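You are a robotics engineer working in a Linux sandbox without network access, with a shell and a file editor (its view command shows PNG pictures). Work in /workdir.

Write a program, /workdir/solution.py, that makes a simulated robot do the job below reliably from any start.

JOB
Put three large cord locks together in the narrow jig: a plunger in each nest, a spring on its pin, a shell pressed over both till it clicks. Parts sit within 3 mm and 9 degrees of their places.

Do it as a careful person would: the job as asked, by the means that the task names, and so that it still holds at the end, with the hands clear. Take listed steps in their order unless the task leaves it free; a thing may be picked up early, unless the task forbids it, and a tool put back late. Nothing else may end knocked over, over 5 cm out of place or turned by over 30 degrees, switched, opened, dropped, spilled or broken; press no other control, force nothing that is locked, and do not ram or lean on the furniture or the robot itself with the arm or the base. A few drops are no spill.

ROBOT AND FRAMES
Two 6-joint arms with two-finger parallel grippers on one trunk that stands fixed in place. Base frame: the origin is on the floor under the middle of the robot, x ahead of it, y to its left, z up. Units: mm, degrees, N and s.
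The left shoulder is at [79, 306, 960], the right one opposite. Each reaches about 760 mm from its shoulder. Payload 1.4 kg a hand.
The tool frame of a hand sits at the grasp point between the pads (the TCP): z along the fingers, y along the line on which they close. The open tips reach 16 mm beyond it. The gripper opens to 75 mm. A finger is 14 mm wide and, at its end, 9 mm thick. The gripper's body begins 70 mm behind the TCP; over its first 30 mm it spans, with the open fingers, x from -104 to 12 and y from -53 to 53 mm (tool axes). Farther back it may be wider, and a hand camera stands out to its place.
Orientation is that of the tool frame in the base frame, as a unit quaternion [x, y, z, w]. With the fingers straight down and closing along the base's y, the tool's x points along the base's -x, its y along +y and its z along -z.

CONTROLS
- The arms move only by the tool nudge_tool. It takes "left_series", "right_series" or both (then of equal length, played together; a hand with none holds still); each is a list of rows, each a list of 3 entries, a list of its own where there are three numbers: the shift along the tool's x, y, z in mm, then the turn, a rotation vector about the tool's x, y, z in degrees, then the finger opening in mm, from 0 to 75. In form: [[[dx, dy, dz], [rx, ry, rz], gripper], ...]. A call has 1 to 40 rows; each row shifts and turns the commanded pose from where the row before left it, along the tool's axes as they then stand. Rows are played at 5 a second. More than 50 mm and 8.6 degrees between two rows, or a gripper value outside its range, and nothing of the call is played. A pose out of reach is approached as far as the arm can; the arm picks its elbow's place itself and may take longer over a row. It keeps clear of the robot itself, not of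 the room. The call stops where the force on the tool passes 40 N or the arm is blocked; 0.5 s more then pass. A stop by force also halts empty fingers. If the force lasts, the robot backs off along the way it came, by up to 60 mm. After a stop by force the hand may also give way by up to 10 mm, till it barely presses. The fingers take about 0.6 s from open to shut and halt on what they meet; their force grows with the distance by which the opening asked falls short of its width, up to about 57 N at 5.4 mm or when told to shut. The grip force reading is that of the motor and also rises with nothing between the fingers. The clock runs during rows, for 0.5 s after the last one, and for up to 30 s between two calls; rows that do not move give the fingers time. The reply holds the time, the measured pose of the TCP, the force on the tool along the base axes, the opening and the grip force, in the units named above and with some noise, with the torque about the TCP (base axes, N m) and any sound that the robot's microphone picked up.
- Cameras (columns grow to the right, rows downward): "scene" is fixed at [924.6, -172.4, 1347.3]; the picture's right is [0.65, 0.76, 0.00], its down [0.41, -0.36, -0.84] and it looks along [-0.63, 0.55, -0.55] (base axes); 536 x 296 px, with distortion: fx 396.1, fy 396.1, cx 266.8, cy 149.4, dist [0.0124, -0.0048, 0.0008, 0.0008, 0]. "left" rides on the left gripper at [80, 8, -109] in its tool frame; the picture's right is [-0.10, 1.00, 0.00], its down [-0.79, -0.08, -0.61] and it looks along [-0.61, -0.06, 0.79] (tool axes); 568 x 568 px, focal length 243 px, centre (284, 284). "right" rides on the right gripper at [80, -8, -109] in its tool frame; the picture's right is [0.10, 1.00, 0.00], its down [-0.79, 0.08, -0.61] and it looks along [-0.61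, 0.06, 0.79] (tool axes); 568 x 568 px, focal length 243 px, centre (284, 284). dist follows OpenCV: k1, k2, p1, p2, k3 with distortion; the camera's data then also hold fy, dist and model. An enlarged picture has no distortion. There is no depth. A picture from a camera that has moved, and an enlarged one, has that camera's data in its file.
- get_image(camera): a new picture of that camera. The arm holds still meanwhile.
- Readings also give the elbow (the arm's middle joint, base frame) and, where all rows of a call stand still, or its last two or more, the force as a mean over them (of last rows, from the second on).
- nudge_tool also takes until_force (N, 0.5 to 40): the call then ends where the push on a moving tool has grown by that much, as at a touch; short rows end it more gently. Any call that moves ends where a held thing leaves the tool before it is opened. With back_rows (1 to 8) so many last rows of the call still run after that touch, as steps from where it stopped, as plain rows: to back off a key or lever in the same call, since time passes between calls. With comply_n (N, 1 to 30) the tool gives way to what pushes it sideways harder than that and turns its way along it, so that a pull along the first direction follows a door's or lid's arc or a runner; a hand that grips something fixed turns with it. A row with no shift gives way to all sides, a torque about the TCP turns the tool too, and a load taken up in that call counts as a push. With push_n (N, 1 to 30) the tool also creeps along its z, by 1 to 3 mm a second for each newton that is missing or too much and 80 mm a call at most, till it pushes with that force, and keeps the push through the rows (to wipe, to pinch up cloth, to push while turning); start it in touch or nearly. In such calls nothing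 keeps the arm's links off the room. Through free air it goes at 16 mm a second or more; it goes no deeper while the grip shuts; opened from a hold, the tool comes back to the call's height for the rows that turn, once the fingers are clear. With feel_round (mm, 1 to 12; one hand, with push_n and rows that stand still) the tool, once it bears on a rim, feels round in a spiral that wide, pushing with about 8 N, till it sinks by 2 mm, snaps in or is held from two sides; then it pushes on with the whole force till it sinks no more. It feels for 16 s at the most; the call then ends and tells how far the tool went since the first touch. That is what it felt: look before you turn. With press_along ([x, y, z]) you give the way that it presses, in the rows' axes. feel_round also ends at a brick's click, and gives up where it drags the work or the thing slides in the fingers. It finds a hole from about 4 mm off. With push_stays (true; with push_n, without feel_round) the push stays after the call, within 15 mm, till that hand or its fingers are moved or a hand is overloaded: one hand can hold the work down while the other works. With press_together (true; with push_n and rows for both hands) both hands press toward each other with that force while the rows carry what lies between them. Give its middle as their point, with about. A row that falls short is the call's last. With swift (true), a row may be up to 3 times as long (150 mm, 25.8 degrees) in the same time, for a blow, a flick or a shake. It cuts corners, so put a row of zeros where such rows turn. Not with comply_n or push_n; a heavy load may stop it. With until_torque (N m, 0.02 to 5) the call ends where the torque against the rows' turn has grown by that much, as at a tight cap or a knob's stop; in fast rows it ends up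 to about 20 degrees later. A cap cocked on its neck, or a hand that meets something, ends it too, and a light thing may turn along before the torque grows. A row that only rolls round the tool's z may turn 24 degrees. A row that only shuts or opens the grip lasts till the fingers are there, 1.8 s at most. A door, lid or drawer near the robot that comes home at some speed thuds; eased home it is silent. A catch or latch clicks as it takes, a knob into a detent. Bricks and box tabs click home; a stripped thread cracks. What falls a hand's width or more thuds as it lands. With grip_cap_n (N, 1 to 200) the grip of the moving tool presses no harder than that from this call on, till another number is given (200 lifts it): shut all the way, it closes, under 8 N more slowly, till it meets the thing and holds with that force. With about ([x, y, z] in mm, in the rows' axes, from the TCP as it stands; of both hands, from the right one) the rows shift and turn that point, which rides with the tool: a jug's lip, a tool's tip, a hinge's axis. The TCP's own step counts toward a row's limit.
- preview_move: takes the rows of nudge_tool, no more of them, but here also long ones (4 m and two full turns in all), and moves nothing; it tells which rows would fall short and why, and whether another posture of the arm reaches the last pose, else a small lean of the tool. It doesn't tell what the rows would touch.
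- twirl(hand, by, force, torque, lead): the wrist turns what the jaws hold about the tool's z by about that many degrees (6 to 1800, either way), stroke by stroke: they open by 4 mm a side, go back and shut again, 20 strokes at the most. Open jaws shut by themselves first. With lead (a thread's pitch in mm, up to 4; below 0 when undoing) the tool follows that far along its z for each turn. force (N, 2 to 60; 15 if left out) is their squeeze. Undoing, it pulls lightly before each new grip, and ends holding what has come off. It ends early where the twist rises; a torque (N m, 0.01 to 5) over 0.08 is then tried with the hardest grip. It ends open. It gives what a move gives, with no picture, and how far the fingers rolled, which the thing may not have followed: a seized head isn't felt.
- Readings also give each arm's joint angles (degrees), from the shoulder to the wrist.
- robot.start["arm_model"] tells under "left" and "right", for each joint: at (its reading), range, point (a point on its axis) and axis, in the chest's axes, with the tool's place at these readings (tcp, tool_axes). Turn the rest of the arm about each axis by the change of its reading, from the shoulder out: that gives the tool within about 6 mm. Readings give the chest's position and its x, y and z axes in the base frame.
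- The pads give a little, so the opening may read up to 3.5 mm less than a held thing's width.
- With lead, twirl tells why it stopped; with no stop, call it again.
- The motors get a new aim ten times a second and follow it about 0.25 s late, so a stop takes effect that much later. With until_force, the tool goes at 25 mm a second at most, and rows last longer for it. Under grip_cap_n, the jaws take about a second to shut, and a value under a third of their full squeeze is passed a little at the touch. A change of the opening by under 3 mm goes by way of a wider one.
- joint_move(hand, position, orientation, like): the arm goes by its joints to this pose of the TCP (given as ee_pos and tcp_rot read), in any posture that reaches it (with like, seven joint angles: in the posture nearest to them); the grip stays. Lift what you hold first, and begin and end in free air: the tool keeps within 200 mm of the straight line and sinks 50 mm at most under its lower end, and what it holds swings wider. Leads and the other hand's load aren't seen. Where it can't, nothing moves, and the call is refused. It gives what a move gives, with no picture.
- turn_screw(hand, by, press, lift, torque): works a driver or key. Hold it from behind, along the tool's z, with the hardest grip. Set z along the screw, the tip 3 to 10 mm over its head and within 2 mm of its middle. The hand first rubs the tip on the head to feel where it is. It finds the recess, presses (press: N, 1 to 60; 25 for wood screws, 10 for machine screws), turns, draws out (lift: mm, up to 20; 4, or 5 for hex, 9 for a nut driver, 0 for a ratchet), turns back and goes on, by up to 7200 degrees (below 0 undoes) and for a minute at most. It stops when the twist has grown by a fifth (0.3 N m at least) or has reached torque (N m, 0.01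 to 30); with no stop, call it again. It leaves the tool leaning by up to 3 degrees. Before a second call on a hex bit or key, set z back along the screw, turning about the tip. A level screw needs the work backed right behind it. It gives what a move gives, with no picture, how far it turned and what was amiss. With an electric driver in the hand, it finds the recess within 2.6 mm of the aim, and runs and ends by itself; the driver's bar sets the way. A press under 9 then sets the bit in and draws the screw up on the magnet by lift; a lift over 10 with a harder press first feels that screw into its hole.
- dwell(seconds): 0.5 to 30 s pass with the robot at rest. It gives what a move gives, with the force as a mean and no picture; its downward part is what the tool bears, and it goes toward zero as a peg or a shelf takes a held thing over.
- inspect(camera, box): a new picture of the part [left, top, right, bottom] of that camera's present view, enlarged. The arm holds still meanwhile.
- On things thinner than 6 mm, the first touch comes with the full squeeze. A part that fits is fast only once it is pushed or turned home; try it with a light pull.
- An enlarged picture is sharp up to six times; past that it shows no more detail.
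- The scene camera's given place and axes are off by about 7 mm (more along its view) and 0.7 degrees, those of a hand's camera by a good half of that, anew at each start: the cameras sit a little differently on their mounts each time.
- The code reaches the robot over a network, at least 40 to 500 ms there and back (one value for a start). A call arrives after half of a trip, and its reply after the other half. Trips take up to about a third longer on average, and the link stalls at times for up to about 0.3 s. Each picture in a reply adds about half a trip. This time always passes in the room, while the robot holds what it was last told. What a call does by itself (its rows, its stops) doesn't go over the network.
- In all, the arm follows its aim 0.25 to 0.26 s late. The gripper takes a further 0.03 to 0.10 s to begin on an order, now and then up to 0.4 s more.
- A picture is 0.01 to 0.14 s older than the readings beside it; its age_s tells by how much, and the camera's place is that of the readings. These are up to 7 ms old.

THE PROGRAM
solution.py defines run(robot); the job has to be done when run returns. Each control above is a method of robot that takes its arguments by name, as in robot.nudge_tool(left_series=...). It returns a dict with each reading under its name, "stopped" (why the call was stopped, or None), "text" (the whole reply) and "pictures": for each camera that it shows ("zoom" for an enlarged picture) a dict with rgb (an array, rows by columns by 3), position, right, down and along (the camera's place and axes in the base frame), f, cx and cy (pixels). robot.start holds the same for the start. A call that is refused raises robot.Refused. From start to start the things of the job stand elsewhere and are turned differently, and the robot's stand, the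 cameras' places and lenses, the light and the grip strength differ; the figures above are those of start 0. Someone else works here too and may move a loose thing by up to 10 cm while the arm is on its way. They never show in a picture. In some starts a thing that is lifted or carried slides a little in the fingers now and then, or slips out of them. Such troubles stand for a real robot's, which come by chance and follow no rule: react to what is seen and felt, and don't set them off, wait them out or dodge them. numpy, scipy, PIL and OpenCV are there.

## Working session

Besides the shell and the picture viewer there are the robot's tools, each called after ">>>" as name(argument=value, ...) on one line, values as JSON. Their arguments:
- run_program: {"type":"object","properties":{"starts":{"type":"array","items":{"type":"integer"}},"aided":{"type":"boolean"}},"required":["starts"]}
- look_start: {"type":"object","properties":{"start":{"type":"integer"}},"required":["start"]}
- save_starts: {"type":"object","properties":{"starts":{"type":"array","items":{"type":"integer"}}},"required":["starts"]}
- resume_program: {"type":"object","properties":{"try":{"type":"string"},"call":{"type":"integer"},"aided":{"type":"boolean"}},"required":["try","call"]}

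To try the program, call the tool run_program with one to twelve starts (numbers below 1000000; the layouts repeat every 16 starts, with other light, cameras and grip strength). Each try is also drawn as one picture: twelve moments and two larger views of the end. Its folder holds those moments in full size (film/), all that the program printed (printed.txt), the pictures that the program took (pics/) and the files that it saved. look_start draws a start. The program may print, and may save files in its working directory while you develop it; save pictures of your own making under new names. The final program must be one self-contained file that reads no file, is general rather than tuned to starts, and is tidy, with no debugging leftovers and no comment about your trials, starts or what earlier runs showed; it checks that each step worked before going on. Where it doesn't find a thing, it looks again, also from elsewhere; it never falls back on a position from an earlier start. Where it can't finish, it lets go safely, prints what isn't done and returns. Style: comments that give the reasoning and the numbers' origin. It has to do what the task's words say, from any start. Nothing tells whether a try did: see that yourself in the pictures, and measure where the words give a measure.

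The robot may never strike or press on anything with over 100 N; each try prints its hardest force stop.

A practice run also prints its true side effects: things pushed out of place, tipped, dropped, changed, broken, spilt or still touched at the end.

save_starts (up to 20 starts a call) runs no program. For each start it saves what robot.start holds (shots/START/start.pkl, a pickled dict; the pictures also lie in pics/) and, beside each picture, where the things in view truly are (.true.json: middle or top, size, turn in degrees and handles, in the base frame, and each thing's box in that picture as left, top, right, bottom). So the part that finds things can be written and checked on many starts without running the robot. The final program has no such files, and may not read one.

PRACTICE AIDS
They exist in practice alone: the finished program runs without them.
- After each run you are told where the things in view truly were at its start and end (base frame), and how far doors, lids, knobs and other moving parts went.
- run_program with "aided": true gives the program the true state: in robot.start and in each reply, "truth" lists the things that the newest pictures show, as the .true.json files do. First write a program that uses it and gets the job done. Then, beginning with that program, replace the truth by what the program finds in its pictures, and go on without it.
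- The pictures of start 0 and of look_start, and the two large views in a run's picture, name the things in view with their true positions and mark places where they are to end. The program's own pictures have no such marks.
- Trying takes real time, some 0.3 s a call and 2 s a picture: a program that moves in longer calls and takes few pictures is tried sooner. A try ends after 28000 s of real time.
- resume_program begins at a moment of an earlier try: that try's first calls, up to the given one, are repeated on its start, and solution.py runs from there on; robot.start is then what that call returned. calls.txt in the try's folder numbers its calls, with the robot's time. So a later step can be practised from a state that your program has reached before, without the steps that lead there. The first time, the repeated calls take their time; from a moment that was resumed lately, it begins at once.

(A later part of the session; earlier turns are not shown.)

```bash
cd /workdir/dev; cat p90_plan.py
```

```text
# ----------------------------------------------------------------------------
# Choosing grasps.
# ----------------------------------------------------------------------------
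PLAY = 3.0                                    # between each open finger and the part, as a rule
REGRASP = 4.0                                 # the cost of setting a part down on the way
DRAG = 28.0                                   # the soft arm lags by up to 8 mm of this
BARE_HAND = hand_shape(10)


@functools.cache
def grasps(kind):
    """All the clean ways to hold a kind: the tool's poses in the part's frame, the widths, and costs."""
    found, thin = [], X if kind is SPRING else Y
    for axis, aim, cost in kind.grips:
        for turn in np.arange(0, 360, 3) * DEG:
            along = rot(axis * turn) @ (X if axis[2] else Z)
            R = np.c_[np.cross(axis, along), axis, along]
            width = 2 * kind.half @ np.abs(axis)
            found.append((pose(R, aim - along * (FINGER_TIP - kind.bite)), width, cost))
            # A part that lies flat is taken with a corner of the pads, which just touches the table.
            down = thin * np.sign(along @ thin)
            if along @ down > 0.5 and abs(axis @ thin) < 0.5:
                corner = np.array([np.clip(40 * R[:, 0] @ down, -5.5, 5.5), 0, FINGER_TIP])
                lowest = max(down @ R @ [x, 0, z] for z, *sides, _ in FINGER_BULK[-2:] for x in sides)
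                depth = min(kind.half @ np.abs(thin) - 0.1, 5.0)
                origin = aim - R @ (corner * [0.5, 0, 1] - 0.8 * depth * Z)
                found.append((pose(R, origin + down * (depth - lowest - origin @ down)), width, cost + 0.6))
    return tuple(np.array(column) for column in zip(*found))


def ramp(value, free, worst, cost, give=0.0):
    """No cost at `free`, growing to `cost` at `worst`, and not allowed beyond, but for a share `give`."""
    share = np.maximum((value - free) / (worst - free), 0)
    return np.where(share > 1 + give, np.inf, cost * share ** 2)


def tool_costs(arm, tools, widths, space, eye, give=0.0, play=PLAY):
    """What it costs an arm to work with its tool at each of these poses, which lie close together."""
    costs = ramp(np.abs(tools[:, 2, 1]), 0.12, 0.6, 20) + ramp(tools[:, 2, 2], -0.75, -0.3, 2, give)
    point = (tools @ [0, 0, FINGER_TIP, 1]).mean(0)[:3]
    # A typical posture tells how the readings will be off there.
    out = unit((point - arm.chain.points[0]) * [1, 1, 0])
    typical = arm.chain.inverse(pose(np.c_[-out, np.cross(Z, out), -Z] @ rot(-0.4 * Y), point))[0]
    offset = arm.error.predict(typical, arm.travel + 100)[0]
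    live = np.nonzero(costs < np.inf)[0]
    for rise in (40, 0):
        read = tools[live]
        read[:, :3, :3] = rot(-offset[3:]) @ read[:, :3, :3]
        read[:, :3, 3] += rise * Z - offset[:3]
        q, room = arm.chain.inverse(read)
        # With the elbow bent by less than 30 degrees the force reading runs wild.
        costs[live] += ramp(room / DEG, 15, 3, 1.5, give) + ramp(q[:, 2] / DEG, 50, 30, 1.5, give)
        keep = costs[live] < np.inf
        live, q = live[keep], q[keep]
    if len(live):
        tools, widths = tools[live], np.broadcast_to(widths, len(costs))[live]
        extra = ramp(space.links(arm.chain, q), 30, 5, 3, give)
        for width in np.unique(widths):
            floor, rest = space.hand(tools[widths == width], hand_balls(width, play))
            extra[widths == width] += ramp(floor, 1.5, -0.4, 0.7, 4 * give) + ramp(rest, 7, 0.5, 4, give)
        # The hand's camera sees best from 55 degrees off the plumb line. The scene camera should
        # see the fingertips too, and from another side.
        sight = tools[:, :3, :3] @ unit([80, 0, -125])
        toward = unit(eye - point)
        extra += ((np.arccos(sight[:, 2]) / DEG - 52) / 35) ** 2 + 6 * np.maximum(sight @ toward - 0.75, 0)
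        eyes = ((eye - tools[:, :3, 3])[:, None] @ tools[:, :3, :3])[:, 0]
        bones = arm.chain.skeleton(q)[:, 1:] - point
        bones = np.concatenate([bones, (bones[:, 1:] + bones[:, :-1]) / 2], 1)
        extra += 2.0 * (BARE_HAND.hides(eyes, np.array([0, 0, FINGER_TIP + 4]), 1.0)
                        | (np.linalg.norm(np.cross(bones, toward), axis=2).min(1) < 60))
        costs[live] += extra
    return costs


def grasp_costs(arm, kind, T, space, eye, give=0.0):
    """For each clean grasp of a part at T: what it costs this arm, and the best tool pose for it."""
    keys, widths, plain = grasps(kind)
    twins = T @ kind.twins
    if kind is SPRING:
        # It is never held by its lower end.
        twins = twins[twins[:, 2, 2] > -0.5]
    tools = twins[:, None] @ keys
    costs = tool_costs(arm, tools.reshape(-1, 4, 4), np.tile(widths, len(twins)), space, eye, give)
    costs = costs.reshape(len(twins), -1) + plain
    return costs.min(0), tools[costs.argmin(0), np.arange(len(keys))]


def pinches(part, random, count=4000):
    """Rough ways to take a part that lies too awkwardly for a clean one: clean grasps, askew at random.

    The closing pads square the part up, or at least hold it well enough to bring it into the open.
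    Returns the tool's poses, the widths to clear, the clean grasps' poses and numbers, and costs.
    """
    kind = part.kind
    keys, widths, plain = grasps(kind)
    clean = (part.T @ kind.twins)[:, None] @ keys
    twin, key = np.nonzero((np.abs(clean[..., 2, 1]) < 0.15) & (clean[..., 2, 2] < -0.3))
    chosen = random.integers(len(key), size=count)
    clean, key, reach = clean[twin, key][chosen], key[chosen], max(0.5 * kind.half[0], 4.5)
    lean, yaw, slide, lift = random.uniform(-1, 1, (4, count)) * [[0.55], [0.8], [reach], [3]]
    lean *= random.random(count) < 0.6
    level = unit(np.cross(clean[:, :3, 1], Z))
    R = (Rotation.from_rotvec(yaw[:, None] * Z) * Rotation.from_rotvec(lean[:, None] * level)).as_matrix()
    tools = clean.copy()
    tools[:, :3, :3] = R @ clean[:, :3, :3]
    tools[:, :3, 3] += ((clean - tools)[:, :3, 2] * (FINGER_TIP - 3) + slide[:, None] * level
                        + np.maximum(lift, 0)[:, None] * Z)
    # Centre the fingers on the part, and see how much of it comes between the pads.
    corners = part.shape.corners
    bulk = np.concatenate([corners * [a, 1, b] if kind is not SPRING else corners * [1, 1, a * (2 * b - 1)]
                           for a in (0.2, 0.5, 0.75, 1) for b in (0.2, 0.6, 1)])
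    bulk = apply(part.T, bulk[random.choice(len(bulk), 300)])
    local = (bulk - tools[:, None, :3, 3]) @ tools[:, :3, :3]
    low, high = local[..., 1].min(1), local[..., 1].max(1)
    tools[:, :3, 3] += tools[:, :3, 1] * ((low + high) / 2)[:, None]
    between = (np.abs(local[..., 0]) < 5) & (local[..., 2] < FINGER_TIP - 1)
    caught = np.where(between, local[..., 1], -99).max(1) - np.where(between, local[..., 1], 99).min(1)
    good = (caught > 0.9 * widths[key]) & (between.mean(1) > 0.04)
    # Pads that meet a broad side askew may not square it up. A standing spring is round.
    askew = lean ** 2 + yaw ** 2 * (kind is not SPRING or abs(part.T[2, 2]) < 0.5)
    costs = plain[key] + askew * (6 + widths[key] / 2) + 0.4 * np.maximum(lift, 0) + (slide / reach) ** 2
    return tools[good], np.ceil(high - low)[good], clean[good], key[good], costs[good]


class Grasp:
    """How an arm is to take a part. `grip` is the tool's pose in the part's frame.

    The fingers must clear `span` by `play`. Shut, they stand `width` apart along `axis` of the part.
    """

    def __init__(self, cost, arm, part, tool, width, span=None, clean=None, play=PLAY):
        self.cost, self.arm, self.part, self.width, self.play = cost, arm, part, width, play
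        self.grip, self.span = inv(part.T) @ tool, span or width
        self.axis = part.T[:3, :3].T @ (tool if clean is None else clean)[:3, 1]
        self.rough = clean is not None
        self.stroke = None                    # if set, the shut fingers only drag the part so far


class Planner:
    """Plans how to bring a part of a kind to a nest, if need be by way of free spots on the mat."""

    def __init__(self, bench, kind, nest, without=()):
        self.bench, self.kind, self.nest, self.eye = bench, kind, nest, bench.scene.node.T[:3, 3]
        self.last = self.costs(self.seat(), bench.space(without, nest))
        if self.last.min() == np.inf:
            self.last = self.costs(self.seat(), bench.space(without, nest), 0.15)

    def blocker(self):
        """The loose part that stands in the hand's way to the nest, if there is one."""
        loose = [p for p in self.bench.parts if p.nest is None]

        def cost(kept):
            return Planner(self.bench, self.kind, self.nest, [p for p in loose if p is not kept]).last.min()

        return max(loose, key=cost) if self.last.min() > cost(None) + 3 * REGRASP else None

    def seat(self):
        return shift(0, 0, self.kind.drop) @ self.bench.seat(self.kind, self.nest)

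    def costs(self, T, space, give=0.0):
        return np.concatenate([grasp_costs(arm, self.kind, T, space, self.eye, give)[0] for arm in self.bench.arms])

    def detours(self):
        """The stops, what is left to do from each, and what is left to do once the part is held by each grasp."""
        space, stops, table = self.bench.space(), [], []
        for spot in self.bench.free_spots():
            for rest, span in self.kind.rests:
                for yaw in np.arange(0, span * (rest[2, 2] > -0.5), 22.5 * DEG):
                    stops.append(pose(rot(Z * yaw) @ rest, spot + Z * self.kind.height(rest)))
                    table.append(self.costs(stops[-1], space) + (rest[2, 2] < 0.5))
        table, onward = np.array(table).reshape(-1, len(self.last)), self.last
        for _ in range(4):
            left = (table + onward).min(1) + REGRASP
            onward = np.minimum(self.last, (table + left[:, None]).min(0, initial=np.inf))
        return stops, left, onward

    def grasp(self, parts, grudge):
        """The best way to take one of the parts, or None. grudge(arm, part, tools) gives further costs."""
        firsts = []
        for part in parts:
            space = self.bench.space(without=[part], nest=part.nest)
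            for k, arm in enumerate(self.bench.arms):
                costs, tools = grasp_costs(arm, self.kind, part.T, space, self.eye)
                firsts.append((k, part, costs + part.doubt + grudge(arm, part, tools), tools))

        def best(onward):
            totals = np.array([costs + onward.reshape(2, -1)[k] for k, _, costs, _ in firsts])
            row, key = np.unravel_index(totals.argmin(), totals.shape)
            k, part, _, tools = firsts[row]
            return Grasp(totals[row, key], self.bench.arms[k], part, tools[key], grasps(self.kind)[1][key])

        found = best(self.last)
        if found.cost >= 2 * REGRASP + self.last.min():
            found = best(self.detours[2])
        if found.cost > 7 * REGRASP + self.last.min():
            found = min([found, *(g for part in parts for g in self.pinch(part, grudge))], key=lambda g: g.cost)
        if found.cost > 15 * REGRASP + self.last.min():
            found = min([found, *(g for part in parts for g in self.drag(part, grudge))], key=lambda g: g.cost)
        return found if found.cost < np.inf else None

    def pinch(self, part, grudge):
        """Yields the best rough ways to take a part, out of some batches."""
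        space, random = self.bench.space(without=[part]), np.random.default_rng(0)
        for _ in range(8):
            tools, spans, clean, keys, plain = pinches(part, random)
            for arm, onward in zip(self.bench.arms, self.detours[2].reshape(2, -1)):
                for play, cost in ((PLAY, 3 * REGRASP), (1.5, 4 * REGRASP)):
                    costs = (plain + cost + part.doubt + grudge(arm, part, tools) + onward[keys]
                             + tool_costs(arm, tools, spans, space, self.eye, 0.1, play))
                    k = costs.argmin()
                    yield Grasp(costs[k], arm, part, tools[k], grasps(part.kind)[1][keys[k]], spans[k], clean[k], play)

    def drag(self, part, grudge, count=4000):
        """Yields for each arm the best of some random ways to draw a part into the open, with shut fingertips on it."""
        bench, random, tips = self.bench, np.random.default_rng(0), hand_balls(0)[0][0]
        space, top = bench.space(without=[part]), part.T[:3, 3] + Z * part.kind.height(part.T[:3, :3])
        for arm in bench.arms:
            yaw, tilt, aside, way = random.uniform([-1, 0, -6, 0], [1, 1, 6, 2 * np.pi], (count, 4)).T
            tools = np.tile(np.eye(4), (count, 1, 1))
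            R = tools[:, :3, :3] = Rotation.from_euler(
                'ZY', np.c_[heading(top - arm.chain.points[0]) + yaw, np.pi - tilt]).as_matrix()
            contact = tips[(R[:, 2] @ tips.T).argmin(1)] * [1, 0, 1] + aside[:, None] * Y
            tools[:, :3, 3] = top - (R @ contact[..., None])[..., 0]
            strokes = DRAG * np.c_[np.cos(way), np.sin(way), 0 * way]
            costs = 12 * REGRASP + self.last.min() + part.doubt + grudge(arm, part, tools) + (aside / 4) ** 2
            for share in (0, 0.5, 1):
                moved = tools.copy()
                moved[:, :3, 3] += share * strokes
                costs += tool_costs(arm, moved, 0, space, self.eye, 0.1, 0.5)
            # It should end clear of all, and nearer to the arm.
            ends = part.T[:3, 3] + strokes
            costs += (ramp(space.gaps(ends)[:, 1:].min(1), 35, 8, 12) + np.where(bench.allowed(ends), 0, np.inf)
                      + ramp(np.linalg.norm((ends - arm.chain.points[0])[:, :2], axis=1), 500, 700, 8))
            k = costs.argmin()
            grasp = Grasp(costs[k], arm, part, tools[k], 0, play=0.5)
            grasp.stroke = strokes[k]
            yield grasp

    def target(self, arm, part, seat_cost):
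        """Where to put a part as it is now held: its pose there, and whether that is its place in the nest."""
        def best(T, space):
            twins = T @ part.kind.twins
            if part.kind is SPRING:
                # Its own ends are alike, but the fingers must be at the upper one.
                twins = twins[twins[:, 2, 2] * (inv(part.local) @ [0, 0, FINGER_TIP - 3, 1])[2] > -0.5]
            costs = tool_costs(arm, twins @ inv(part.local), round(arm.width + 1), space, self.eye, 0.2)
            return costs.min(), twins[costs.argmin()]

        cost, T = best(self.seat(), self.bench.space(nest=self.nest))
        found = cost + seat_cost, shift(0, 0, -self.kind.drop) @ T, True
        if found[0] >= 2 * REGRASP + self.last.min():
            space, (stops, left, _) = self.bench.space(), self.detours
            for stop, onward in zip(stops, np.minimum(left, 60)):
                if onward < found[0] and space.gaps(stop[:3, 3])[1:].min() > 25:
                    cost, T = best(stop, space)
                    found = min(found, (cost + onward + (abs(T[2, 2]) < 0.5), T, False), key=lambda f: f[0])
        if found[0] == np.inf:
            raise Mishap(f'no place was found to put the {part.kind.name}')
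        return found[1:]


def best_order(bench):
    """The leaflet's order, unless a finished lock would then stand in the hand's way."""
    eye = bench.scene.node.T[:3, 3]

    @functools.cache
    def cost(kind, nest, done):
        placed = [Part(k, bench.seat(k, n), None) for k, n in done]
        for part, (_, n) in zip(placed, done):
            part.nest = n
        space = bench.space(without=bench.parts, nest=nest, extra=placed)
        T = shift(0, 0, kind.drop) @ bench.seat(kind, nest)
        return min(40, *(grasp_costs(arm, kind, T, space, eye)[0].min() for arm in bench.arms))

    def total(order):
        return sum(cost(kind, nest, frozenset(order[:k])) for k, (kind, nest) in enumerate(order))

    leaflet = [(kind, 0) for kind in KINDS] + [(kind, nest) for kind in KINDS for nest in (1, 2)]
    other = min(([(kind, nest) for nest in nests for kind in KINDS] for nests in ((0, 1, 2), (2, 1, 0))), key=total)
    return other if total(other) < total(leaflet) - 2 else leaflet
```

```bash
cd /workdir/dev; cat p91_bench.py
```

```text
# ----------------------------------------------------------------------------
# The robot's picture of its work place. All poses are reckoned from the jig's.
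# ----------------------------------------------------------------------------
NESTS = range(3)


def miss(goal, actual, point=(0, 0, 0)):
    """How far a point (mm) and the turn (degrees) are off, in the goal's axes."""
    D = inv(goal) @ actual
    return np.r_[apply(D, point) - point, rotvec(D[:3, :3]) / DEG]


class Bench:
    def __init__(self, robot):
        self.arms = [Arm(robot, hand) for hand in ('left', 'right')]
        self.scene = Camera(robot, 'scene', Node(View(robot.start['pictures']['scene']).read))
        self.furniture = [Node(np.eye(4), block(*b)) for b in (CROSS_BAR, MAST)]
        self.blockers = self.furniture + [n for arm in self.arms for n in (arm.body, arm.limbs)]
        for camera in (self.scene, *(arm.camera for arm in self.arms)):
            camera.blockers = camera.whole.blockers = self.blockers
        self.jig = self.board = self.leaflet = None
        self.parts = []
        self.ghosts = []                      # parts that a closer look did not bear out
        self.unsure = set()                   # nests whose content is in doubt
        self.served = set()                   # the kinds and nests for which a part has been brought
        self.stale = True                     # something loose may lie elsewhere by now

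    def survey(self):
        """Set up the cameras and find the jig, the board and the leaflet."""
        for arm in self.arms:
            arm.calibrate()
            self.turn_aside(arm)
        if not any(self.find_jig(view, span) for view, span in self.overviews()):
            raise Mishap('the jig was not found')
        self.anchor()
        # The leaflet stands somewhere behind the jig, facing it.
        self.leaflet = Node(self.jig.T @ shift(0, 190, 0), LEAFLET)
        found = [Node(self.jig.T, block(*SIDEBOARD)), Node(self.jig.T @ NEXT_LEAFLET, LEAFLET), self.leaflet]
        self.furniture += found
        self.blockers += found
        slide_fit(self.scene.look(), self.leaflet, 90, 24, self.things)
        self.leaflet.reset(self.leaflet.T, None)

    @staticmethod
    def turn_aside(arm, share=1.0):
        """Swing the drawn-in arm outward, or a share of that way: this is safe before the room is known."""
        arm.follow(joint_line(arm.chain, arm.q, PARKED[arm.hand] * [share, 1, 1, 1, 1, 1], 35))

    def overviews(self):
        """Wide pictures, one after the other, each with how many mm a place in it may be off."""
        yield self.scene.look(), 30
        for arm in self.arms:
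            self.turn_aside(arm, -0.2)
            view = arm.look()
            self.turn_aside(arm)
            yield view, 90

    def find_jig(self, overview, span):
        """The brown board stands out best. The jig is about 138 mm behind it."""
        green, brown, _ = colours(overview.rgb)
        for guess in slab_guesses(overview, brown, green, TABLE + BOARD_TOP, (110, 64), 3):
            view, found = self.scene.look(guess[:3, 3] + TABLE * Z, 140 + span), []
            for turn in HALF_TURN:
                board = Node(shift(0, 0, TABLE) @ guess @ pose(turn), BOARD)
                support = slide_fit(view, board, span, 8)
                jig = Node(board.T @ shift(0, 138, 0), JIG_PLAIN)
                found.append((support + slide_fit(view, jig, 1.5 * span, 10, [board]), board, jig))
            support, board, jig = max(found, key=lambda f: f[0])
            if support > 1.3:
                self.board, self.jig = board, jig
                return True
        return False

    def anchor(self):
        """Settle the scene camera, the jig and the board together; from then on they are given."""
        cam, jig, board = self.scene.node, self.jig, self.board
        cam.reset(cam.local, spread(8, 0.8))
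        jig.shape = JIG
        views = [self.scene.look(T[:3, 3], 70) for T in (jig.T, board.T)]
        pairs = [(v, b) for v in views for b in (board, jig)]
        fit(pairs, blurs=(4, 3, 2, 1))
        jig.reset(jig.local, None)
        fit(pairs, blurs=(2, 1))
        for node in (cam, board):
            node.reset(node.local, None)

    def track(self):
        """Follow the board and the leaflet: they stand loose, so they may be moved or pushed."""
        whole, close = self.scene.look(), self.scene.look(self.board.T[:3, 3], 130)
        for view, thing, span, usual in ((whole, self.leaflet, 125, 0.55), (whole, self.board, 125, 0.55),
                                         (close, self.board, 6, 1.0)):
            probe, T = Probe(view, thing, self.things, 4, 4.0), thing.T
            if probe.n > 0.3 * probe.whole and probe.support() < usual:
                if slide_fit(view, thing, span, span / 4, self.things) > max(probe.support() + 0.1, 0.7):
                    self.stale |= norm(gap(thing.T, T)[:3]) > 6
                    T = thing.T
                thing.reset(T, None)

    # --- What is where ------------------------------------------------------
    @property
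    def things(self):
        return [self.jig, self.board, *self.parts]

    def loose(self, kind):
        return [p for p in self.parts if p.kind is kind and p.nest is None]

    def seated(self, kind, nest):
        return next((p for p in self.parts if p.kind is kind and p.nest == nest), None)

    def seat(self, kind, nest):
        """Where a part belongs: the spring and the shell go by the plunger, which has a little play."""
        plunger = None if kind is PLUNGER else self.seated(PLUNGER, nest)
        if plunger:
            return plunger.T @ shift(0, 0, kind.seat - PLUNGER.seat)
        return self.jig.T @ shift((nest - 1) * NEST_PITCH, 0, kind.seat)

    def nests_near(self, point, margin):
        x, y, _ = apply(inv(self.jig.T), point)
        return {n for n in NESTS if max(abs(x - (n - 1) * NEST_PITCH) - MOUTH[0], abs(y) - MOUTH[1]) < margin}

    def levels(self, point, margin):
        """The heights of the surfaces that lie within a margin of being under a point."""
        found, covered = [], False
        for thing, half, top in ((self.board, (110, 64), BOARD_TOP), (self.jig, (105, 26), NEST_FLOOR)):
            beyond = (np.abs(apply(inv(thing.T), point)[:2]) - half).max()
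            found += [TABLE + top] * bool(beyond < margin)
            covered |= beyond < -margin
        return found + [TABLE] * (not covered)

    def allowed(self, points):
        """Where on the table a part of this job may lie."""
        return ((outside(prism(self.jig.T, *WORK, (0, 99)), points) < 0)
                & (outside(leaflet_prism(self.leaflet.T, 8), points * [1, 1, 0] + TABLE * Z) > 0))

    def space(self, without=(), nest=None, extra=()):
        """The obstacles. Fingertips may come as close to the parts in `nest` as to the jig."""
        J, B = self.jig.T, self.board.T
        parts = [p for p in self.parts if p not in without and p.parent is None] + list(extra)
        floors = [prism(J, *MAT, (0, 0)), prism(B, (-110, 110), (-64, 64), (0, BOARD_TOP)),
                  prism(J, (-105, 105), (-26, 26), (0, NEST_FLOOR)), prism(J, (-128, 128), (-12, 12), (0, 6))]
        floors += [prism(J, (x - 19.7, x + 19.7), (-7.2, 7.2), (0, NEST_RIM)) for x in NEST_PITCH * np.arange(-1, 2)]
        floors += [prism_round(p) for p in parts if nest is not None and p.nest == nest]
        others = [prism_round(p) for p in parts if nest is None or p.nest != nest]
        others += [prism(B, *holder) for holder in BOARD_HOLDERS]
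        # What was not measured closely gets a margin.
        others += [leaflet_prism(self.leaflet.T, 12), leaflet_prism(J @ NEXT_LEAFLET, 12), prism(J, *SIDEBOARD, 15),
                   prism(J, *NEXT_PLACE, 5), prism(np.eye(4), *CROSS_BAR, 10)]
        return Space(floors, others)

    def spots(self, step, inset):
        return apply(self.jig.T, grid(*[np.arange(low + inset, high - inset, step) for low, high in WORK], [1.0]))

    def free_spots(self):
        """A dozen places on the mat, well apart, where a part can be set down in the scene camera's sight."""
        spots = self.spots(15, 50)
        room = self.space().gaps(spots)[:, 1:].min(1)
        seen = self.scene.whole.inside(self.scene.whole.project(spots), 12) & ~hidden(
            spots, self.scene.node.T[:3, 3], [self.jig, self.board, *self.furniture])
        merit = np.minimum(room, 90) - 30 * ~seen - 0.05 * np.linalg.norm(spots - self.jig.T[:3, 3], axis=1)
        spots, merit = spots[room > 33], merit[room > 33]
        return [spots[k] - Z for k in peaks(spots, merit, 70, 12)]

    # --- Getting about ------------------------------------------------------
    def park(self, but=None):
        for arm in self.arms:
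            if arm is not but and np.abs(arm.q - PARKED[arm.hand]).max() > 5 * DEG:
                self.drive(arm, PARKED[arm.hand])

    def travel(self, arm, q):
        """Go to joint readings, with the other arm out of the way."""
        self.park(but=arm)
        self.drive(arm, q)

    def drive(self, arm, q):
        # A part may stand anywhere unseen: on the board it is 37 mm high.
        space = Space([], [*self.space().planes, prism(self.jig.T, *MAT, (0, 33))])
        run_up = RUN_UP * np.sign(q[0] - arm.q[0])
        path = route(arm, q - run_up, space, next((p for p in self.parts if p.parent is arm.tool), None))
        if path is None:
            raise Mishap(f'no clear way was found for the {arm.hand} arm')
        arm.follow([*path, q - run_up, q - run_up / 2, q])
        if norm(gap(arm.chain.forward(q), arm.read)[:3]) > 20:
            raise Mishap(f'the {arm.hand} arm did not get there')

    def vantage(self, target, arms, merit):
        """Bring a hand's camera to where it looks down on a point past its fingers. merit(eye) rates a place."""
        options, space = [], self.space()
        for arm in arms:
            toward = heading(arm.chain.points[0] - target)
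            views = grid([230, 290, 370, 470, 580], [28, 40, 52], [-70, -45, -20, 0, 20, 45, 70])
            tools = []
            for far, slant, side in views:
                R = rot(Z * (toward + side * DEG)) @ rot(Y * slant * DEG)
                tool = R @ rot(X * np.pi) @ rot(Y * 12 * DEG)
                tools.append(pose(tool, target + far * R[:, 2] - tool @ arm.given_mount[:3, 3]))
            q, room = arm.chain.inverse(np.array(tools))
            clear = np.minimum(space.hand(np.array(tools), hand_balls(60), 40).min(0), space.links(arm.chain, q))
            for k in np.nonzero((room > 6 * DEG) & (q[:, 2] > 40 * DEG) & (clear > 35))[0]:
                eye = apply(tools[k], arm.given_mount[:3, 3])
                # A place that this arm has looked from before has less to add.
                used = sum(np.abs(q[k] - before).max() < 8 * DEG for before in arm.lookouts)
                options.append((merit(eye) - views[k] @ [1 / 300, 0, 0] - abs(views[k, 2]) / 400 - 0.3 * used
                                - 0.2 * (not arm.error.places), arm, q[k]))
        if not options:
            raise Mishap('no place was found to look from')
        _, arm, q = max(options, key=lambda o: o[0])
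        arm.lookouts.append(q)
        self.travel(arm, q)
        self.fix(arm)
        return arm

    def fix(self, arm):
        """Find the hand's true pose from a whole picture of the jig and the board."""
        view = arm.look()
        restore = remember([arm.tool])
        # Before the first fix the readings may be 6 degrees off, later under 2.
        support = register(view, arm.tool, [self.jig, self.board], 2 if arm.error.places else 7, self.parts,
                           1 if arm.error.places else 3)
        if support < 0.72:
            restore()
        arm.sync()
        return support

    def introduce(self, arm):
        """An arm does no fine work before its readings have been checked against the jig."""
        for x in (0, 80, -80):
            if not arm.error.places:
                self.vantage(apply(self.jig.T, [x, -70, 0]), [arm], lambda eye: 0.0)
        if not arm.error.places:
            raise Mishap(f'the {arm.hand} hand did not find the jig')

    # --- Taking stock -------------------------------------------------------
    def complete(self):
        return all(sum(p.kind is kind and p.doubt < 5 for p in self.parts) >= len(NESTS) for kind in KINDS)

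    def note(self, view):
        """Forget the loose parts that a view shows to be gone, and add those that are new in it."""
        for part in [p for p in self.parts if p.parent is None and (p.nest is None or p.kind is not SPRING)]:
            trial = Part(part.kind, part.T, spread(1, 2))
            others = [t for t in self.things if t is not part]
            fit([(view.frozen(), trial)], others, (3, 2, 1), 3.0)
            share = judge(view, trial, others)[0]
            if share is not None and share < 0.55:
                if part.nest is None:
                    self.parts.remove(part)
                elif not self.seated(SHELL, part.nest) or part.kind is SHELL:
                    self.unsure.add(part.nest)
        for part in find_parts(view, self.allowed, self.levels, self.parts, [self.jig, self.board]):
            part.doubt += 5 * sum(g.kind is part.kind and norm(g.T[:3, 3] - part.T[:3, 3]) < 6 for g in self.ghosts)
            nests = self.nests_near(part.T[:3, 3], 2)
            self.unsure |= nests
            self.parts += [] if nests else [part]
        for kind in KINDS:
            ranked = sorted((p for p in self.parts if p.kind is kind), key=lambda p: p.doubt)
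            self.parts = [p for p in self.parts if p not in ranked[len(NESTS):] or p.doubt < 1.5]

    def review(self, looks):
        """Find the loose parts with the scene camera and then, while some are missing, with the hands."""
        self.park()
        self.track()
        spots = self.spots(10, 0)
        spots = spots[self.allowed(spots)]
        spots[:, 2] = [self.levels(s, 0)[0] + 4 for s in spots]

        def shown(view):
            return view.inside(view.project(spots)) & ~view.blocked(spots, self.things)

        seen = shown(self.scene.whole)
        self.note(self.scene.scan(np.r_[spots[seen], spots[seen] + 30 * Z], 3.0))
        self.stale = False
        # A spring is easily missed against the jig and the board, and most parts lie near them.
        nearness = np.exp(-(np.linalg.norm(spots - apply(self.jig.T, [0, -60, 0]), axis=1) / 220) ** 2)
        chance = nearness * np.where(seen, 0.04 + 0.2 * (self.space().gaps(spots)[:, 1:3].min(1) < 20), 1)
        close = np.linalg.norm(spots[:, None] - spots[None, ::3], axis=2) < 100
        for _ in range(looks):
            if self.complete() or self.unsure:
                return
            k = (chance @ close).argmax()
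            near = close[:, k]
            arm = self.vantage(spots[::3][k], self.arms, lambda eye: 3 * np.average(
                ~hidden(spots[near], eye, [*self.things, self.leaflet]), weights=chance[near]))
            if arm.error.places:
                whole = arm.camera.whole
                view = arm.camera.scan(spots[near & whole.inside(whole.project(spots))], 3.2)
                self.note(view)
                chance[shown(view)] *= 0.15
                chance[near] *= 0.4
            self.introduce(arm)

    def examine(self, nest, arm=None):
        """See what a nest holds, and whether that sits right: from where an arm is, or from a good place."""
        middle = self.jig.T @ [(nest - 1) * NEST_PITCH, 0, SPRING.seat, 1]
        middle, before = middle[:3], {kind: self.seated(kind, nest) for kind in KINDS}
        others = [t for t in self.things if t not in before.values()]
        placed = arm is None
        if placed:
            # Heights show best from low down and across the jig.
            arm = self.vantage(middle, self.arms, lambda eye: abs(unit(eye - middle) @ self.jig.T[:3, 1])
                               - 3 * hidden(middle[None], eye, [*others, self.leaflet])[0])
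        own, scene = views = arm.look(middle, 45), self.scene.look(middle, 40)
        sights = [(own, self.jig, 2), (scene, arm.body, 2)]
        if not observe(sights, self.things)[0]:
            raise Mishap(f'nest {nest + 1} was not seen clearly')
        found = []
        for kind in (SHELL, PLUNGER):
            seat = self.jig.T @ shift((nest - 1) * NEST_PITCH, 0, kind.seat)
            share, T = seek_in_plane(views, kind, shift(0, 0, 4) @ seat, seat, 8, 24, others)
            if share > 0.66:
                found.append(Part(kind, T, spread(1, 2)))
                observe(sights + [(view, found[0], 0) for view in views], others)
                off = miss(seat, found[0].T)
                found[0].clicked = bool(before[kind] and before[kind].clicked)
                # Till it has clicked, the spring holds the shell 1.5 mm higher.
                found[0].home = off[2] < (0.75 if kind is SHELL and not found[0].clicked else 1.4) and norm(off[3:]) < 6
                break
        if found and found[0].kind is SHELL:
            # It hides the other two, which were checked as it came down.
            found += [before[k] for k in (PLUNGER, SPRING) if before[k]]
        elif found and found[0].home and (SPRING, nest) in self.served:
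            shows = spring_shows(own, found[0], others)
            if shows is None and not placed:
                return self.examine(nest)
            if shows or shows is None and before[SPRING]:
                found.append(Part(SPRING, found[0].T @ shift(0, 0, SPRING.seat - PLUNGER.seat), None))
                found[1].home = True
        for part in found:
            part.nest = nest
        self.parts = others[2:] + found
        self.unsure.discard(nest)
        self.stale |= any(part and not self.seated(kind, nest) for kind, part in before.items())
```

```bash
cd /workdir/dev; cat p92_job.py
```

```text
# ----------------------------------------------------------------------------
# Taking and placing.
# ----------------------------------------------------------------------------
# Where a part pauses on its way down: mm over its place, and how far its lower end may be off there
# (x, y, z in mm, then degrees). Just before it enters, the limits are about half of what the chamfers
# take up. Once it is in, only its height counts. No step is long enough to press hard if it is blocked.
ANY = np.inf
STAGES = {
    PLUNGER: [(10.0, (1.5, 1.2, 1.5, 2.0, 2.5, 2.0)), (1.0, (3.0, 3.0, 3.2, 8, 8, 8))],
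    SPRING: [(12.3, (1.2, 1.2, 1.5, 3.0, 3.0, ANY)), (SPRING.drop, (2.5, 2.5, 2.0, 12, 12, ANY))],
    SHELL: [(27.4, (1.5, 1.2, 1.5, 2.0, 2.5, 1.5)), (19.0, (2.5, 2.0, 2.5, 4, 4, 3)),
            (11.5, (ANY, ANY, 2.0, ANY, ANY, ANY)), (4.0, (ANY, ANY, 3.0, ANY, ANY, ANY))],
}
# Where to try, in mm along and across the jig. A spring finds its pin from 1.3 mm off; a shell finds
# its plunger from 0.9 mm across and 2.5 mm along.
SEARCH = (0, 0), (0, 0), (0, 0.8), (0, -0.8), (-1.2, 0), (1.2, 0), (0, 1.5), (0, -1.5)
# A shell clicks at 4 to 8 N.
PUSHES = 10, 16, 22


def lowest(T, shape):
    return apply(T, shape.corners)[:, 2].min()


def highest(T, shape):
    return apply(T, shape.corners)[:, 2].max()


class Job:
    def __init__(self, robot):
        self.bench = Bench(robot)
        self.order = [(kind, nest) for nest in NESTS for kind in KINDS]
        self.setbacks = collections.Counter()    # by nest
        self.nest = self.planner = None       # of the present step
        self.arm = self.held = None           # the arm at work, and the part in its hand
        self.hold = None                      # where that part was when the fingers shut, if it has kept to that
        self.offers = 0                       # how often that part has been brought to its nest
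        self.failed = []                      # grasps that came to nothing: the arm and the tool's pose

    # --- Guiding the hand by eye --------------------------------------------
    def watch(self, bodies, shaken=False):
        """Look with the hand's camera and the scene camera, and fit the hand and these bodies anew.

        Returns the hand's view. `shaken` allows for a carry since the last look.
        """
        bench, arm, held = self.bench, self.arm, self.held
        if held and arm.empty:
            raise Mishap(f'the {held.kind.name} is no longer in the hand')
        middle = np.mean([apply(arm.tool.T, FINGER_TIP * Z)] + [b.T[:3, 3] for b in bodies], 0)
        own, scene = arm.look(middle, 45), bench.scene.look(middle, 40)
        for body in bodies:
            if body is held and held.kind is SPRING and self.hold is not None:
                # Between the fingers too little of it shows to tell its tilt. It only slides along itself.
                cov = spread(0.05, 0.1)
                cov[:3, :3] += np.outer(self.hold[:3, 2], self.hold[:3, 2]) * 2 ** 2
                held.reset(self.hold @ shift(0, 0, miss(self.hold, held.local)[2]), cov)
            elif body is held:
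                # It may slide and turn between the pads, but hardly any other way.
                body.loosen(np.array([0.4, 0.03, 0.4]) * (1 + shaken), np.array([0.1, 1.5, 0.1]) * (1 + shaken))
            else:
                body.loosen([0.15, 0.15, 0.03], [0.3, 0.3, 0.01 if body.kind is SPRING else 0.5])
        seek = 2 + 2 * shaken
        sights = [(own, bench.jig, seek), (scene, arm.body, seek)]
        if not bench.nests_near(middle, 10):
            sights.insert(1, (own, bench.board, seek))
        sights += [(view, body, seek) for body in bodies for view in (scene, own)]
        seen = dict(zip(sights, observe(sights, bench.things)))
        if held and (seen[own, held, seek] or 0) < 0.7:
            share, T = seek_in_plane([own, scene], held.kind, held.T, arm.tool.T, 10, 48,
                                     [t for t in bench.things if t is not held])
            if share > max(seen[own, held, seek] or 0, 0.6):
                held.reset(inv(arm.tool.T) @ T, spread([1, 0.3, 1], [1, 3, 1]))
                if self.hold is not None and (np.abs(miss(self.hold, held.local)) > (3, 3, 9, 15, 15, ANY)).any():
                    self.hold = None
                seen = dict(zip(sights, observe([(view, body, 0) for view, body, _ in sights], bench.things)))
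        for body in bodies:
            results = [seen[view, body, seek] for view in (scene, own)]
            if not any(results) and (body is held or results != [None, None]):
                bench.unsure |= {body.nest} - {None}
                raise Mishap(f'the {body.kind.name} is not where it should be')
        return own

    def approach(self, goal, point, axes, stages, leeway, look):
        """Bring a point of the hand down in stages to goal(height), and check it by eye at each.

        At the first stage it tries till it is within a leeway across the arm's plane. If it is out of
        bounds at a later one, it goes back up and returns False.
        """
        arm, key = self.arm, stages[:3][-1][0]

        def aim(height):
            return arm.raked(goal(key), point, height - key) if height > key else goal(height)

        def within(height, limits):
            frame = pose(axes(), apply(aim(height), point))
            return np.abs(miss(frame, arm.tool.T @ inv(aim(height)) @ frame) / limits).max() < 1

        top, limits = stages[0]
        for attempt in range(8):
            arm.land(aim(top), point, leeway + (attempt == 0))
            look(0)
            # The joints' jitter is of the order of the limits, so these widen a little with each try.
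            more = 1 + 0.12 * attempt
            if within(top, more * np.array(limits)) and abs(arm.aside(aim(top), point)) < more * leeway:
                break
        else:
            raise Mishap('the hand did not get to its place')
        for stage, (height, limits) in enumerate(stages[1:], 1):
            arm.descend(lambda above: aim(height + above), point)
            look(stage)
            if not within(height, limits):
                arm.rise(top - height)
                return False
        return True

    def hover(self, tool, least):
        """Travel to at least so high over a pose, and as high as it takes to be 8 mm clear of all."""
        bench, arm = self.bench, self.arm
        tools = np.array([shift(0, 0, least + more) @ tool for more in range(0, 50, 5)])
        clear = bench.space().hand(tools, hand_balls(round(arm.opening))).min(0)
        goal = tools[np.where(arm.chain.inverse(tools)[1] > 2 * DEG, clear, -99).argmax()]
        way = gap(goal, arm.tool.T)
        if norm(way[:2]) > 10 or not -10 < way[2] < 15 or norm(way[3:]) > 10 * DEG:
            bench.travel(arm, arm.joints(goal))
            bench.fix(arm)

    # --- Taking ---------------------------------------------------------------
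    def grudge(self, arm, part, tools):
        """Further costs for grasps: where one has failed, other parts and other grasps go first."""
        costs = np.zeros(len(tools))
        for other, T in self.failed:
            if norm(apply(T, FINGER_TIP * Z) - part.T[:3, 3]) < 25:
                costs += 1 + 3 * (other is arm) * ((tools[:, :3, :3] * T[:3, :3]).sum((1, 2)) > 1 + 2 * np.cos(20 * DEG))
        return costs

    def confirm(self, part):
        """Identify a loose part anew, from close by and from two sides."""
        bench, arm = self.bench, self.arm
        bench.track()
        own, scene = views = arm.look(part.T[:3, 3], 55), bench.scene.look(part.T[:3, 3], 40)
        bench.parts.remove(part)
        observe([(own, bench.jig, 2), (own, bench.board, 2), (scene, arm.body, 8)], [*bench.things, part])
        arm.sync()
        found = identify(views, own.project(part.T[:3, 3]), [SPRING] if part.kind is SPRING else [PLUNGER, SHELL],
                         bench.levels, bench.things)
        if found is None:
            bench.ghosts.append(part)
            bench.stale = True
            raise Mishap(f'the {part.kind.name} does not lie where it was seen')
        bench.parts.append(found)
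        observe([(view, found, 0) for view in views], bench.things)
        return found

    def reach_for(self, grasp):
        """Bring the open hand over a part. Returns how far the fingertips are to go below its top."""
        part, self.arm = grasp.part, grasp.arm
        self.bench.introduce(self.arm)
        tool = part.T @ grasp.grip
        space = self.bench.space(without=[part], nest=part.nest)
        for play in (6.0, 4.5, grasp.play) if grasp.stroke is None else [grasp.play]:
            self.arm.opening = min(grasp.span + 2 * play, 75)
            if (space.hand(tool[None], hand_balls(grasp.span, play))[:, 0]
                    >= np.minimum(space.hand(tool[None], hand_balls(grasp.span, grasp.play))[:, 0], 4) - 0.01).all():
                break
        depth = highest(part.T, part.shape) - lowest(tool, finger_shape(self.arm.opening)) + 1.5
        self.hover(tool, depth + 20)
        return depth

    def fetch(self, kind, nest):
        """Take up a part for this step: a loose one, or the one that does not sit right in the nest."""
        bench, part = self.bench, self.bench.seated(kind, nest)
        if not part and not any(p.doubt < 5 for p in bench.loose(kind)):
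            bench.review(8)
            if bench.unsure:
                return
        parts = [part] if part else bench.loose(kind)
        if not parts:
            raise Mishap(f'no {kind.name} was found')
        self.planner = Planner(bench, kind, nest)
        if not part and self.planner.last.min() > 3 * REGRASP and (blocker := self.planner.blocker()):
            # This one is taken first, if only to be set down elsewhere.
            parts, kind = [blocker], blocker.kind
            self.planner = Planner(bench, kind, nest, parts)
        grasp = self.planner.grasp(parts, self.grudge)
        if grasp is None:
            bench.stale = True
            raise Mishap(f'no way was found to take a {kind.name}')
        attempt = grasp.arm, grasp.part.T @ grasp.grip
        try:
            self.reach_for(grasp)
            if not part:
                part = self.confirm(grasp.part)
                plan = self.planner.grasp([part], self.grudge) if part.kind is kind and not bench.stale else None
                if plan is None or plan.cost > grasp.cost + 2 + 8 * (len(parts) == 1):
                    return
                grasp = plan
            self.take(grasp)
        except Mishap:
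            self.failed.append(attempt)
            bench.unsure |= {grasp.part.nest} - {None}
            raise

    def take(self, grasp):
        arm, part, kind = grasp.arm, grasp.part, grasp.part.kind
        depth = self.reach_for(grasp)

        def goal(height):
            return shift(0, 0, height) @ part.T @ grasp.grip

        # The pads have 10 mm to catch the part with; a spring is only 5 wide.
        slack, play = 1.5 if kind is SPRING else 2.0, (arm.opening - grasp.span) / 2
        stages = [(depth + 2, (2.5, max(play - 2, 1), 2.5, 4, 5, 4)), (0, (slack, 1.8, 1.5, 3, 4, 3))]
        if not any(self.approach(goal, 12 * Z, lambda: goal(0)[:3, :3], stages, min(0.3 * play, 1.0),
                                 lambda stage: self.watch([part])) for _ in range(4)):
            raise Mishap(f'the fingers did not get round the {kind.name}')
        if grasp.stroke is not None:
            self.bench.stale = True
            # A millimetre too deep makes 3 to 4 N.
            arm.slide(Z * (goal(0)[2, 3] - arm.tool.T[2, 3] - 1))
            arm.slide(grasp.stroke)
            arm.rise(20)
            return
        before = inv(arm.tool.T) @ part.T
        arm.grip(0)
        if arm.empty or arm.width > (grasp.span if grasp.rough else grasp.width) + 1.5:
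            raise Mishap(f'the grip is not as wide as the {kind.name}')
        # The pads centre the part and square it up.
        if arm.width < grasp.width + 1.5:
            across = before[:3, :3] @ grasp.axis
            before = pose(swing(across, Y * np.sign(across[1])) @ before[:3, :3], before[:3, 3])
        before[1, 3] = 0
        part.parent, self.held, self.offers = arm.tool, part, 0
        part.reset(before, spread([1.0, 0.2, 1.0], [1.0, 3.0, 1.0]) * (9 if grasp.rough else 1))
        self.hold = None if grasp.rough else before
        if kind is SHELL and part.nest is not None and (
                part.clicked or miss(self.bench.seat(kind, part.nest), part.T)[2] < 4):
            self.press()
        else:
            part.nest, part.home = None, False
            arm.rise(depth + 12)
            self.watch([part], True)

    # --- Placing --------------------------------------------------------------
    def deliver(self):
        """Put the held part in its nest. If that cannot be done with this hold, set it down for another."""
        wanted = (self.held.kind, self.nest) in self.next_steps() and self.nest not in self.bench.unsure
        self.offers += 1
        if self.offers > 6:
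            self.put_away()
            return
        target, final = self.planner.target(self.arm, self.held, 0 if wanted and self.offers <= 3 else np.inf)
        if final:
            self.insert(target)
        else:
            self.set_down(target)

    def lower(self, place, stages, leeway, below=()):
        """Carry the held part to place() and bring it down there in stages.

        If it comes to rest on the way, the eyes may be a little off: the next tries are round about.
        """
        bench, arm, part, first = self.bench, self.arm, self.held, self.held.local

        def goal(height):
            return shift(offset + height * Z) @ place() @ inv(part.local)

        def look(stage):
            view = self.watch([part] if stage else [*below, part], stage is None)
            if norm(miss(first, part.local)[3:]) > 9:
                raise Mishap(f'the {part.kind.name} has turned in the fingers')
            if part.kind is SHELL and below and not stage:
                if spring_shows(view, below[0], [t for t in bench.things if t is not below[0]]) is False:
                    bench.unsure.add(self.nest)
                    raise Mishap('the spring is not on its pin')

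        offset = np.zeros(3)
        self.hover(goal(0), stages[0][0] + 14)
        look(None)
        for step in SEARCH:
            offset = bench.jig.T[:3, :2] @ step
            foot = apply(inv(goal(0)), place()[:3, 3] + offset - part.kind.height(place()[:3, :3]) * Z)
            if self.approach(goal, foot, lambda: bench.jig.T[:3, :3], stages, leeway, look):
                return
        raise Mishap(f'the {part.kind.name} did not go in')

    def insert(self, target):
        bench, part, kind, nest = self.bench, self.held, self.held.kind, self.nest
        twin = inv(bench.seat(kind, nest)) @ target
        bench.served.add((kind, nest))
        self.lower(lambda: bench.seat(kind, nest) @ twin, STAGES[kind], 0.45,
                   [] if kind is PLUNGER else [bench.seated(PLUNGER, nest)])
        part.nest = nest
        if kind is SHELL:
            self.press()
        else:
            self.let_go()
            bench.examine(nest, self.arm)

    def press(self):
        """Push the held shell down, harder step by step till it clicks, and let go."""
        arm, shell = self.arm, self.held
        arm.sounds.clear()
        arm.slide(-Z * max(miss(self.bench.seat(SHELL, shell.nest), shell.T)[2] - 1.5, 0))
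        push = 0
        for harder in PUSHES:
            if not shell.clicked and arm.load < PUSHES[-1] or not push:
                arm.bear_down(push, harder)
                push = harder
                shell.clicked |= any(word in sound for sound in arm.sounds for word in ('snap', 'click'))
        arm.bear_down(push, 0)
        self.let_go()
        self.bench.examine(shell.nest, arm)

    def set_down(self, target):
        part = self.held
        self.lower(lambda: target, [(5.0, (8, 8, 2.0, 3, 3, ANY))], 5.0)
        self.arm.slide(-Z * (lowest(part.T, part.shape) - TABLE - 0.3))
        self.let_go()
        self.confirm(part)

    def put_away(self):
        """Set down by touch what the hand holds, as it is, on the nearest free spot."""
        bench, arm = self.bench, self.arm
        base, tip = arm.chain.points[0], apply(arm.tool.T, FINGER_TIP * Z)
        tools = []
        for spot in bench.free_spots():
            turn = screw(Z, tip, heading(spot - base) - heading(tip - base))
            tools.append(shift(spot + 6 * Z - tip) @ turn @ arm.tool.T)
        tools = np.array(tools)
        costs = tool_costs(arm, tools, round(arm.width + 1), bench.space(), bench.scene.node.T[:3, 3], 1.0)
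        self.hover(tools[costs.argmin()], 40)
        while arm.load < TOUCH and lowest(arm.tool.T, finger_shape(arm.width)) > TABLE + 4:
            arm.slide(-2.5 * Z)
        self.let_go()
        bench.stale = True

    def let_go(self):
        arm, part = self.arm, self.held
        T = part.T
        self.bench.unsure |= {part.nest} - {None}
        part.parent = self.held = None
        part.reset(T, spread(1, 3))
        arm.grip(arm.width + 9)
        arm.rise(highest(T, part.shape) - lowest(arm.tool.T, finger_shape(arm.width)) + 14)

    # --- The whole job --------------------------------------------------------
    def recover(self):
        """Get the hand into free air after a mishap, and find out whether it still holds its part."""
        bench, arm, part = self.bench, self.arm, self.held
        if arm is None:
            return
        if part and part.nest is not None:
            self.let_go()
        elif not part and not arm.empty:
            arm.grip(arm.width + 6)
        arm.rise(max(TABLE + 60 - lowest(arm.tool.T, finger_shape(arm.width)), 0) + 15 * (part is not None))
        if self.held and arm.empty:
            bench.parts.remove(part)
            bench.unsure |= bench.nests_near(part.T[:3, 3], 30)
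            bench.stale, self.held = True, None
        elif self.held:
            self.offers += 1
            if self.offers <= 6:
                bench.fix(arm)
                self.watch([part], True)

    def undone(self):
        return [step for step in self.order if not (self.bench.seated(*step) and self.bench.seated(*step).home)]

    def next_steps(self):
        """The first open step of each nest, in order. A nest that keeps giving trouble waits, then is given up."""
        firsts = {}
        for kind, nest in self.undone():
            firsts.setdefault(nest, (kind, nest))
        return sorted((step for step in firsts.values() if self.setbacks[step[1]] < 20),
                      key=lambda step: self.setbacks[step[1]] // 5)

    def advance(self):
        """Do the next thing that is due. Returns False if there is none."""
        bench = self.bench
        if bench.leaflet is None:
            if self.setbacks[None] >= 3:
                return False
            bench.survey()
            self.order = best_order(bench)
        elif self.held:
            self.deliver()
        elif bench.unsure:
            bench.examine(min(bench.unsure))
        elif bench.stale:
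            bench.review(4)
        elif self.next_steps():
            kind, self.nest = self.next_steps()[0]
            self.fetch(kind, self.nest)
        else:
            return False
        return True

    def work(self):
        troubled = checked = False
        for _ in range(200):
            try:
                if troubled:
                    self.recover()
                troubled = False
                if not self.advance():
                    if checked:
                        return
                    self.bench.stale = checked = True
            except Exception as trouble:
                print('Setback:', trouble)
                troubled = True
                self.setbacks[self.nest] += 1
                if sum(self.setbacks.values()) > 60:
                    return

    def finish(self):
        """Leave both hands empty and out of the way, and tell what is not done."""
        for step in (self.recover, lambda: self.held and self.put_away(), self.bench.park):
            try:
                step()
            except Exception as trouble:
                print('While clearing away:', trouble)
        for kind, nest in self.undone():
            print(f'Not done: the {kind.name} of nest {nest + 1}.')
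        if not self.undone():
            print('All three cord locks are put together.')


def run(robot):
    job = Job(robot)
    job.work()
    job.finish()
```

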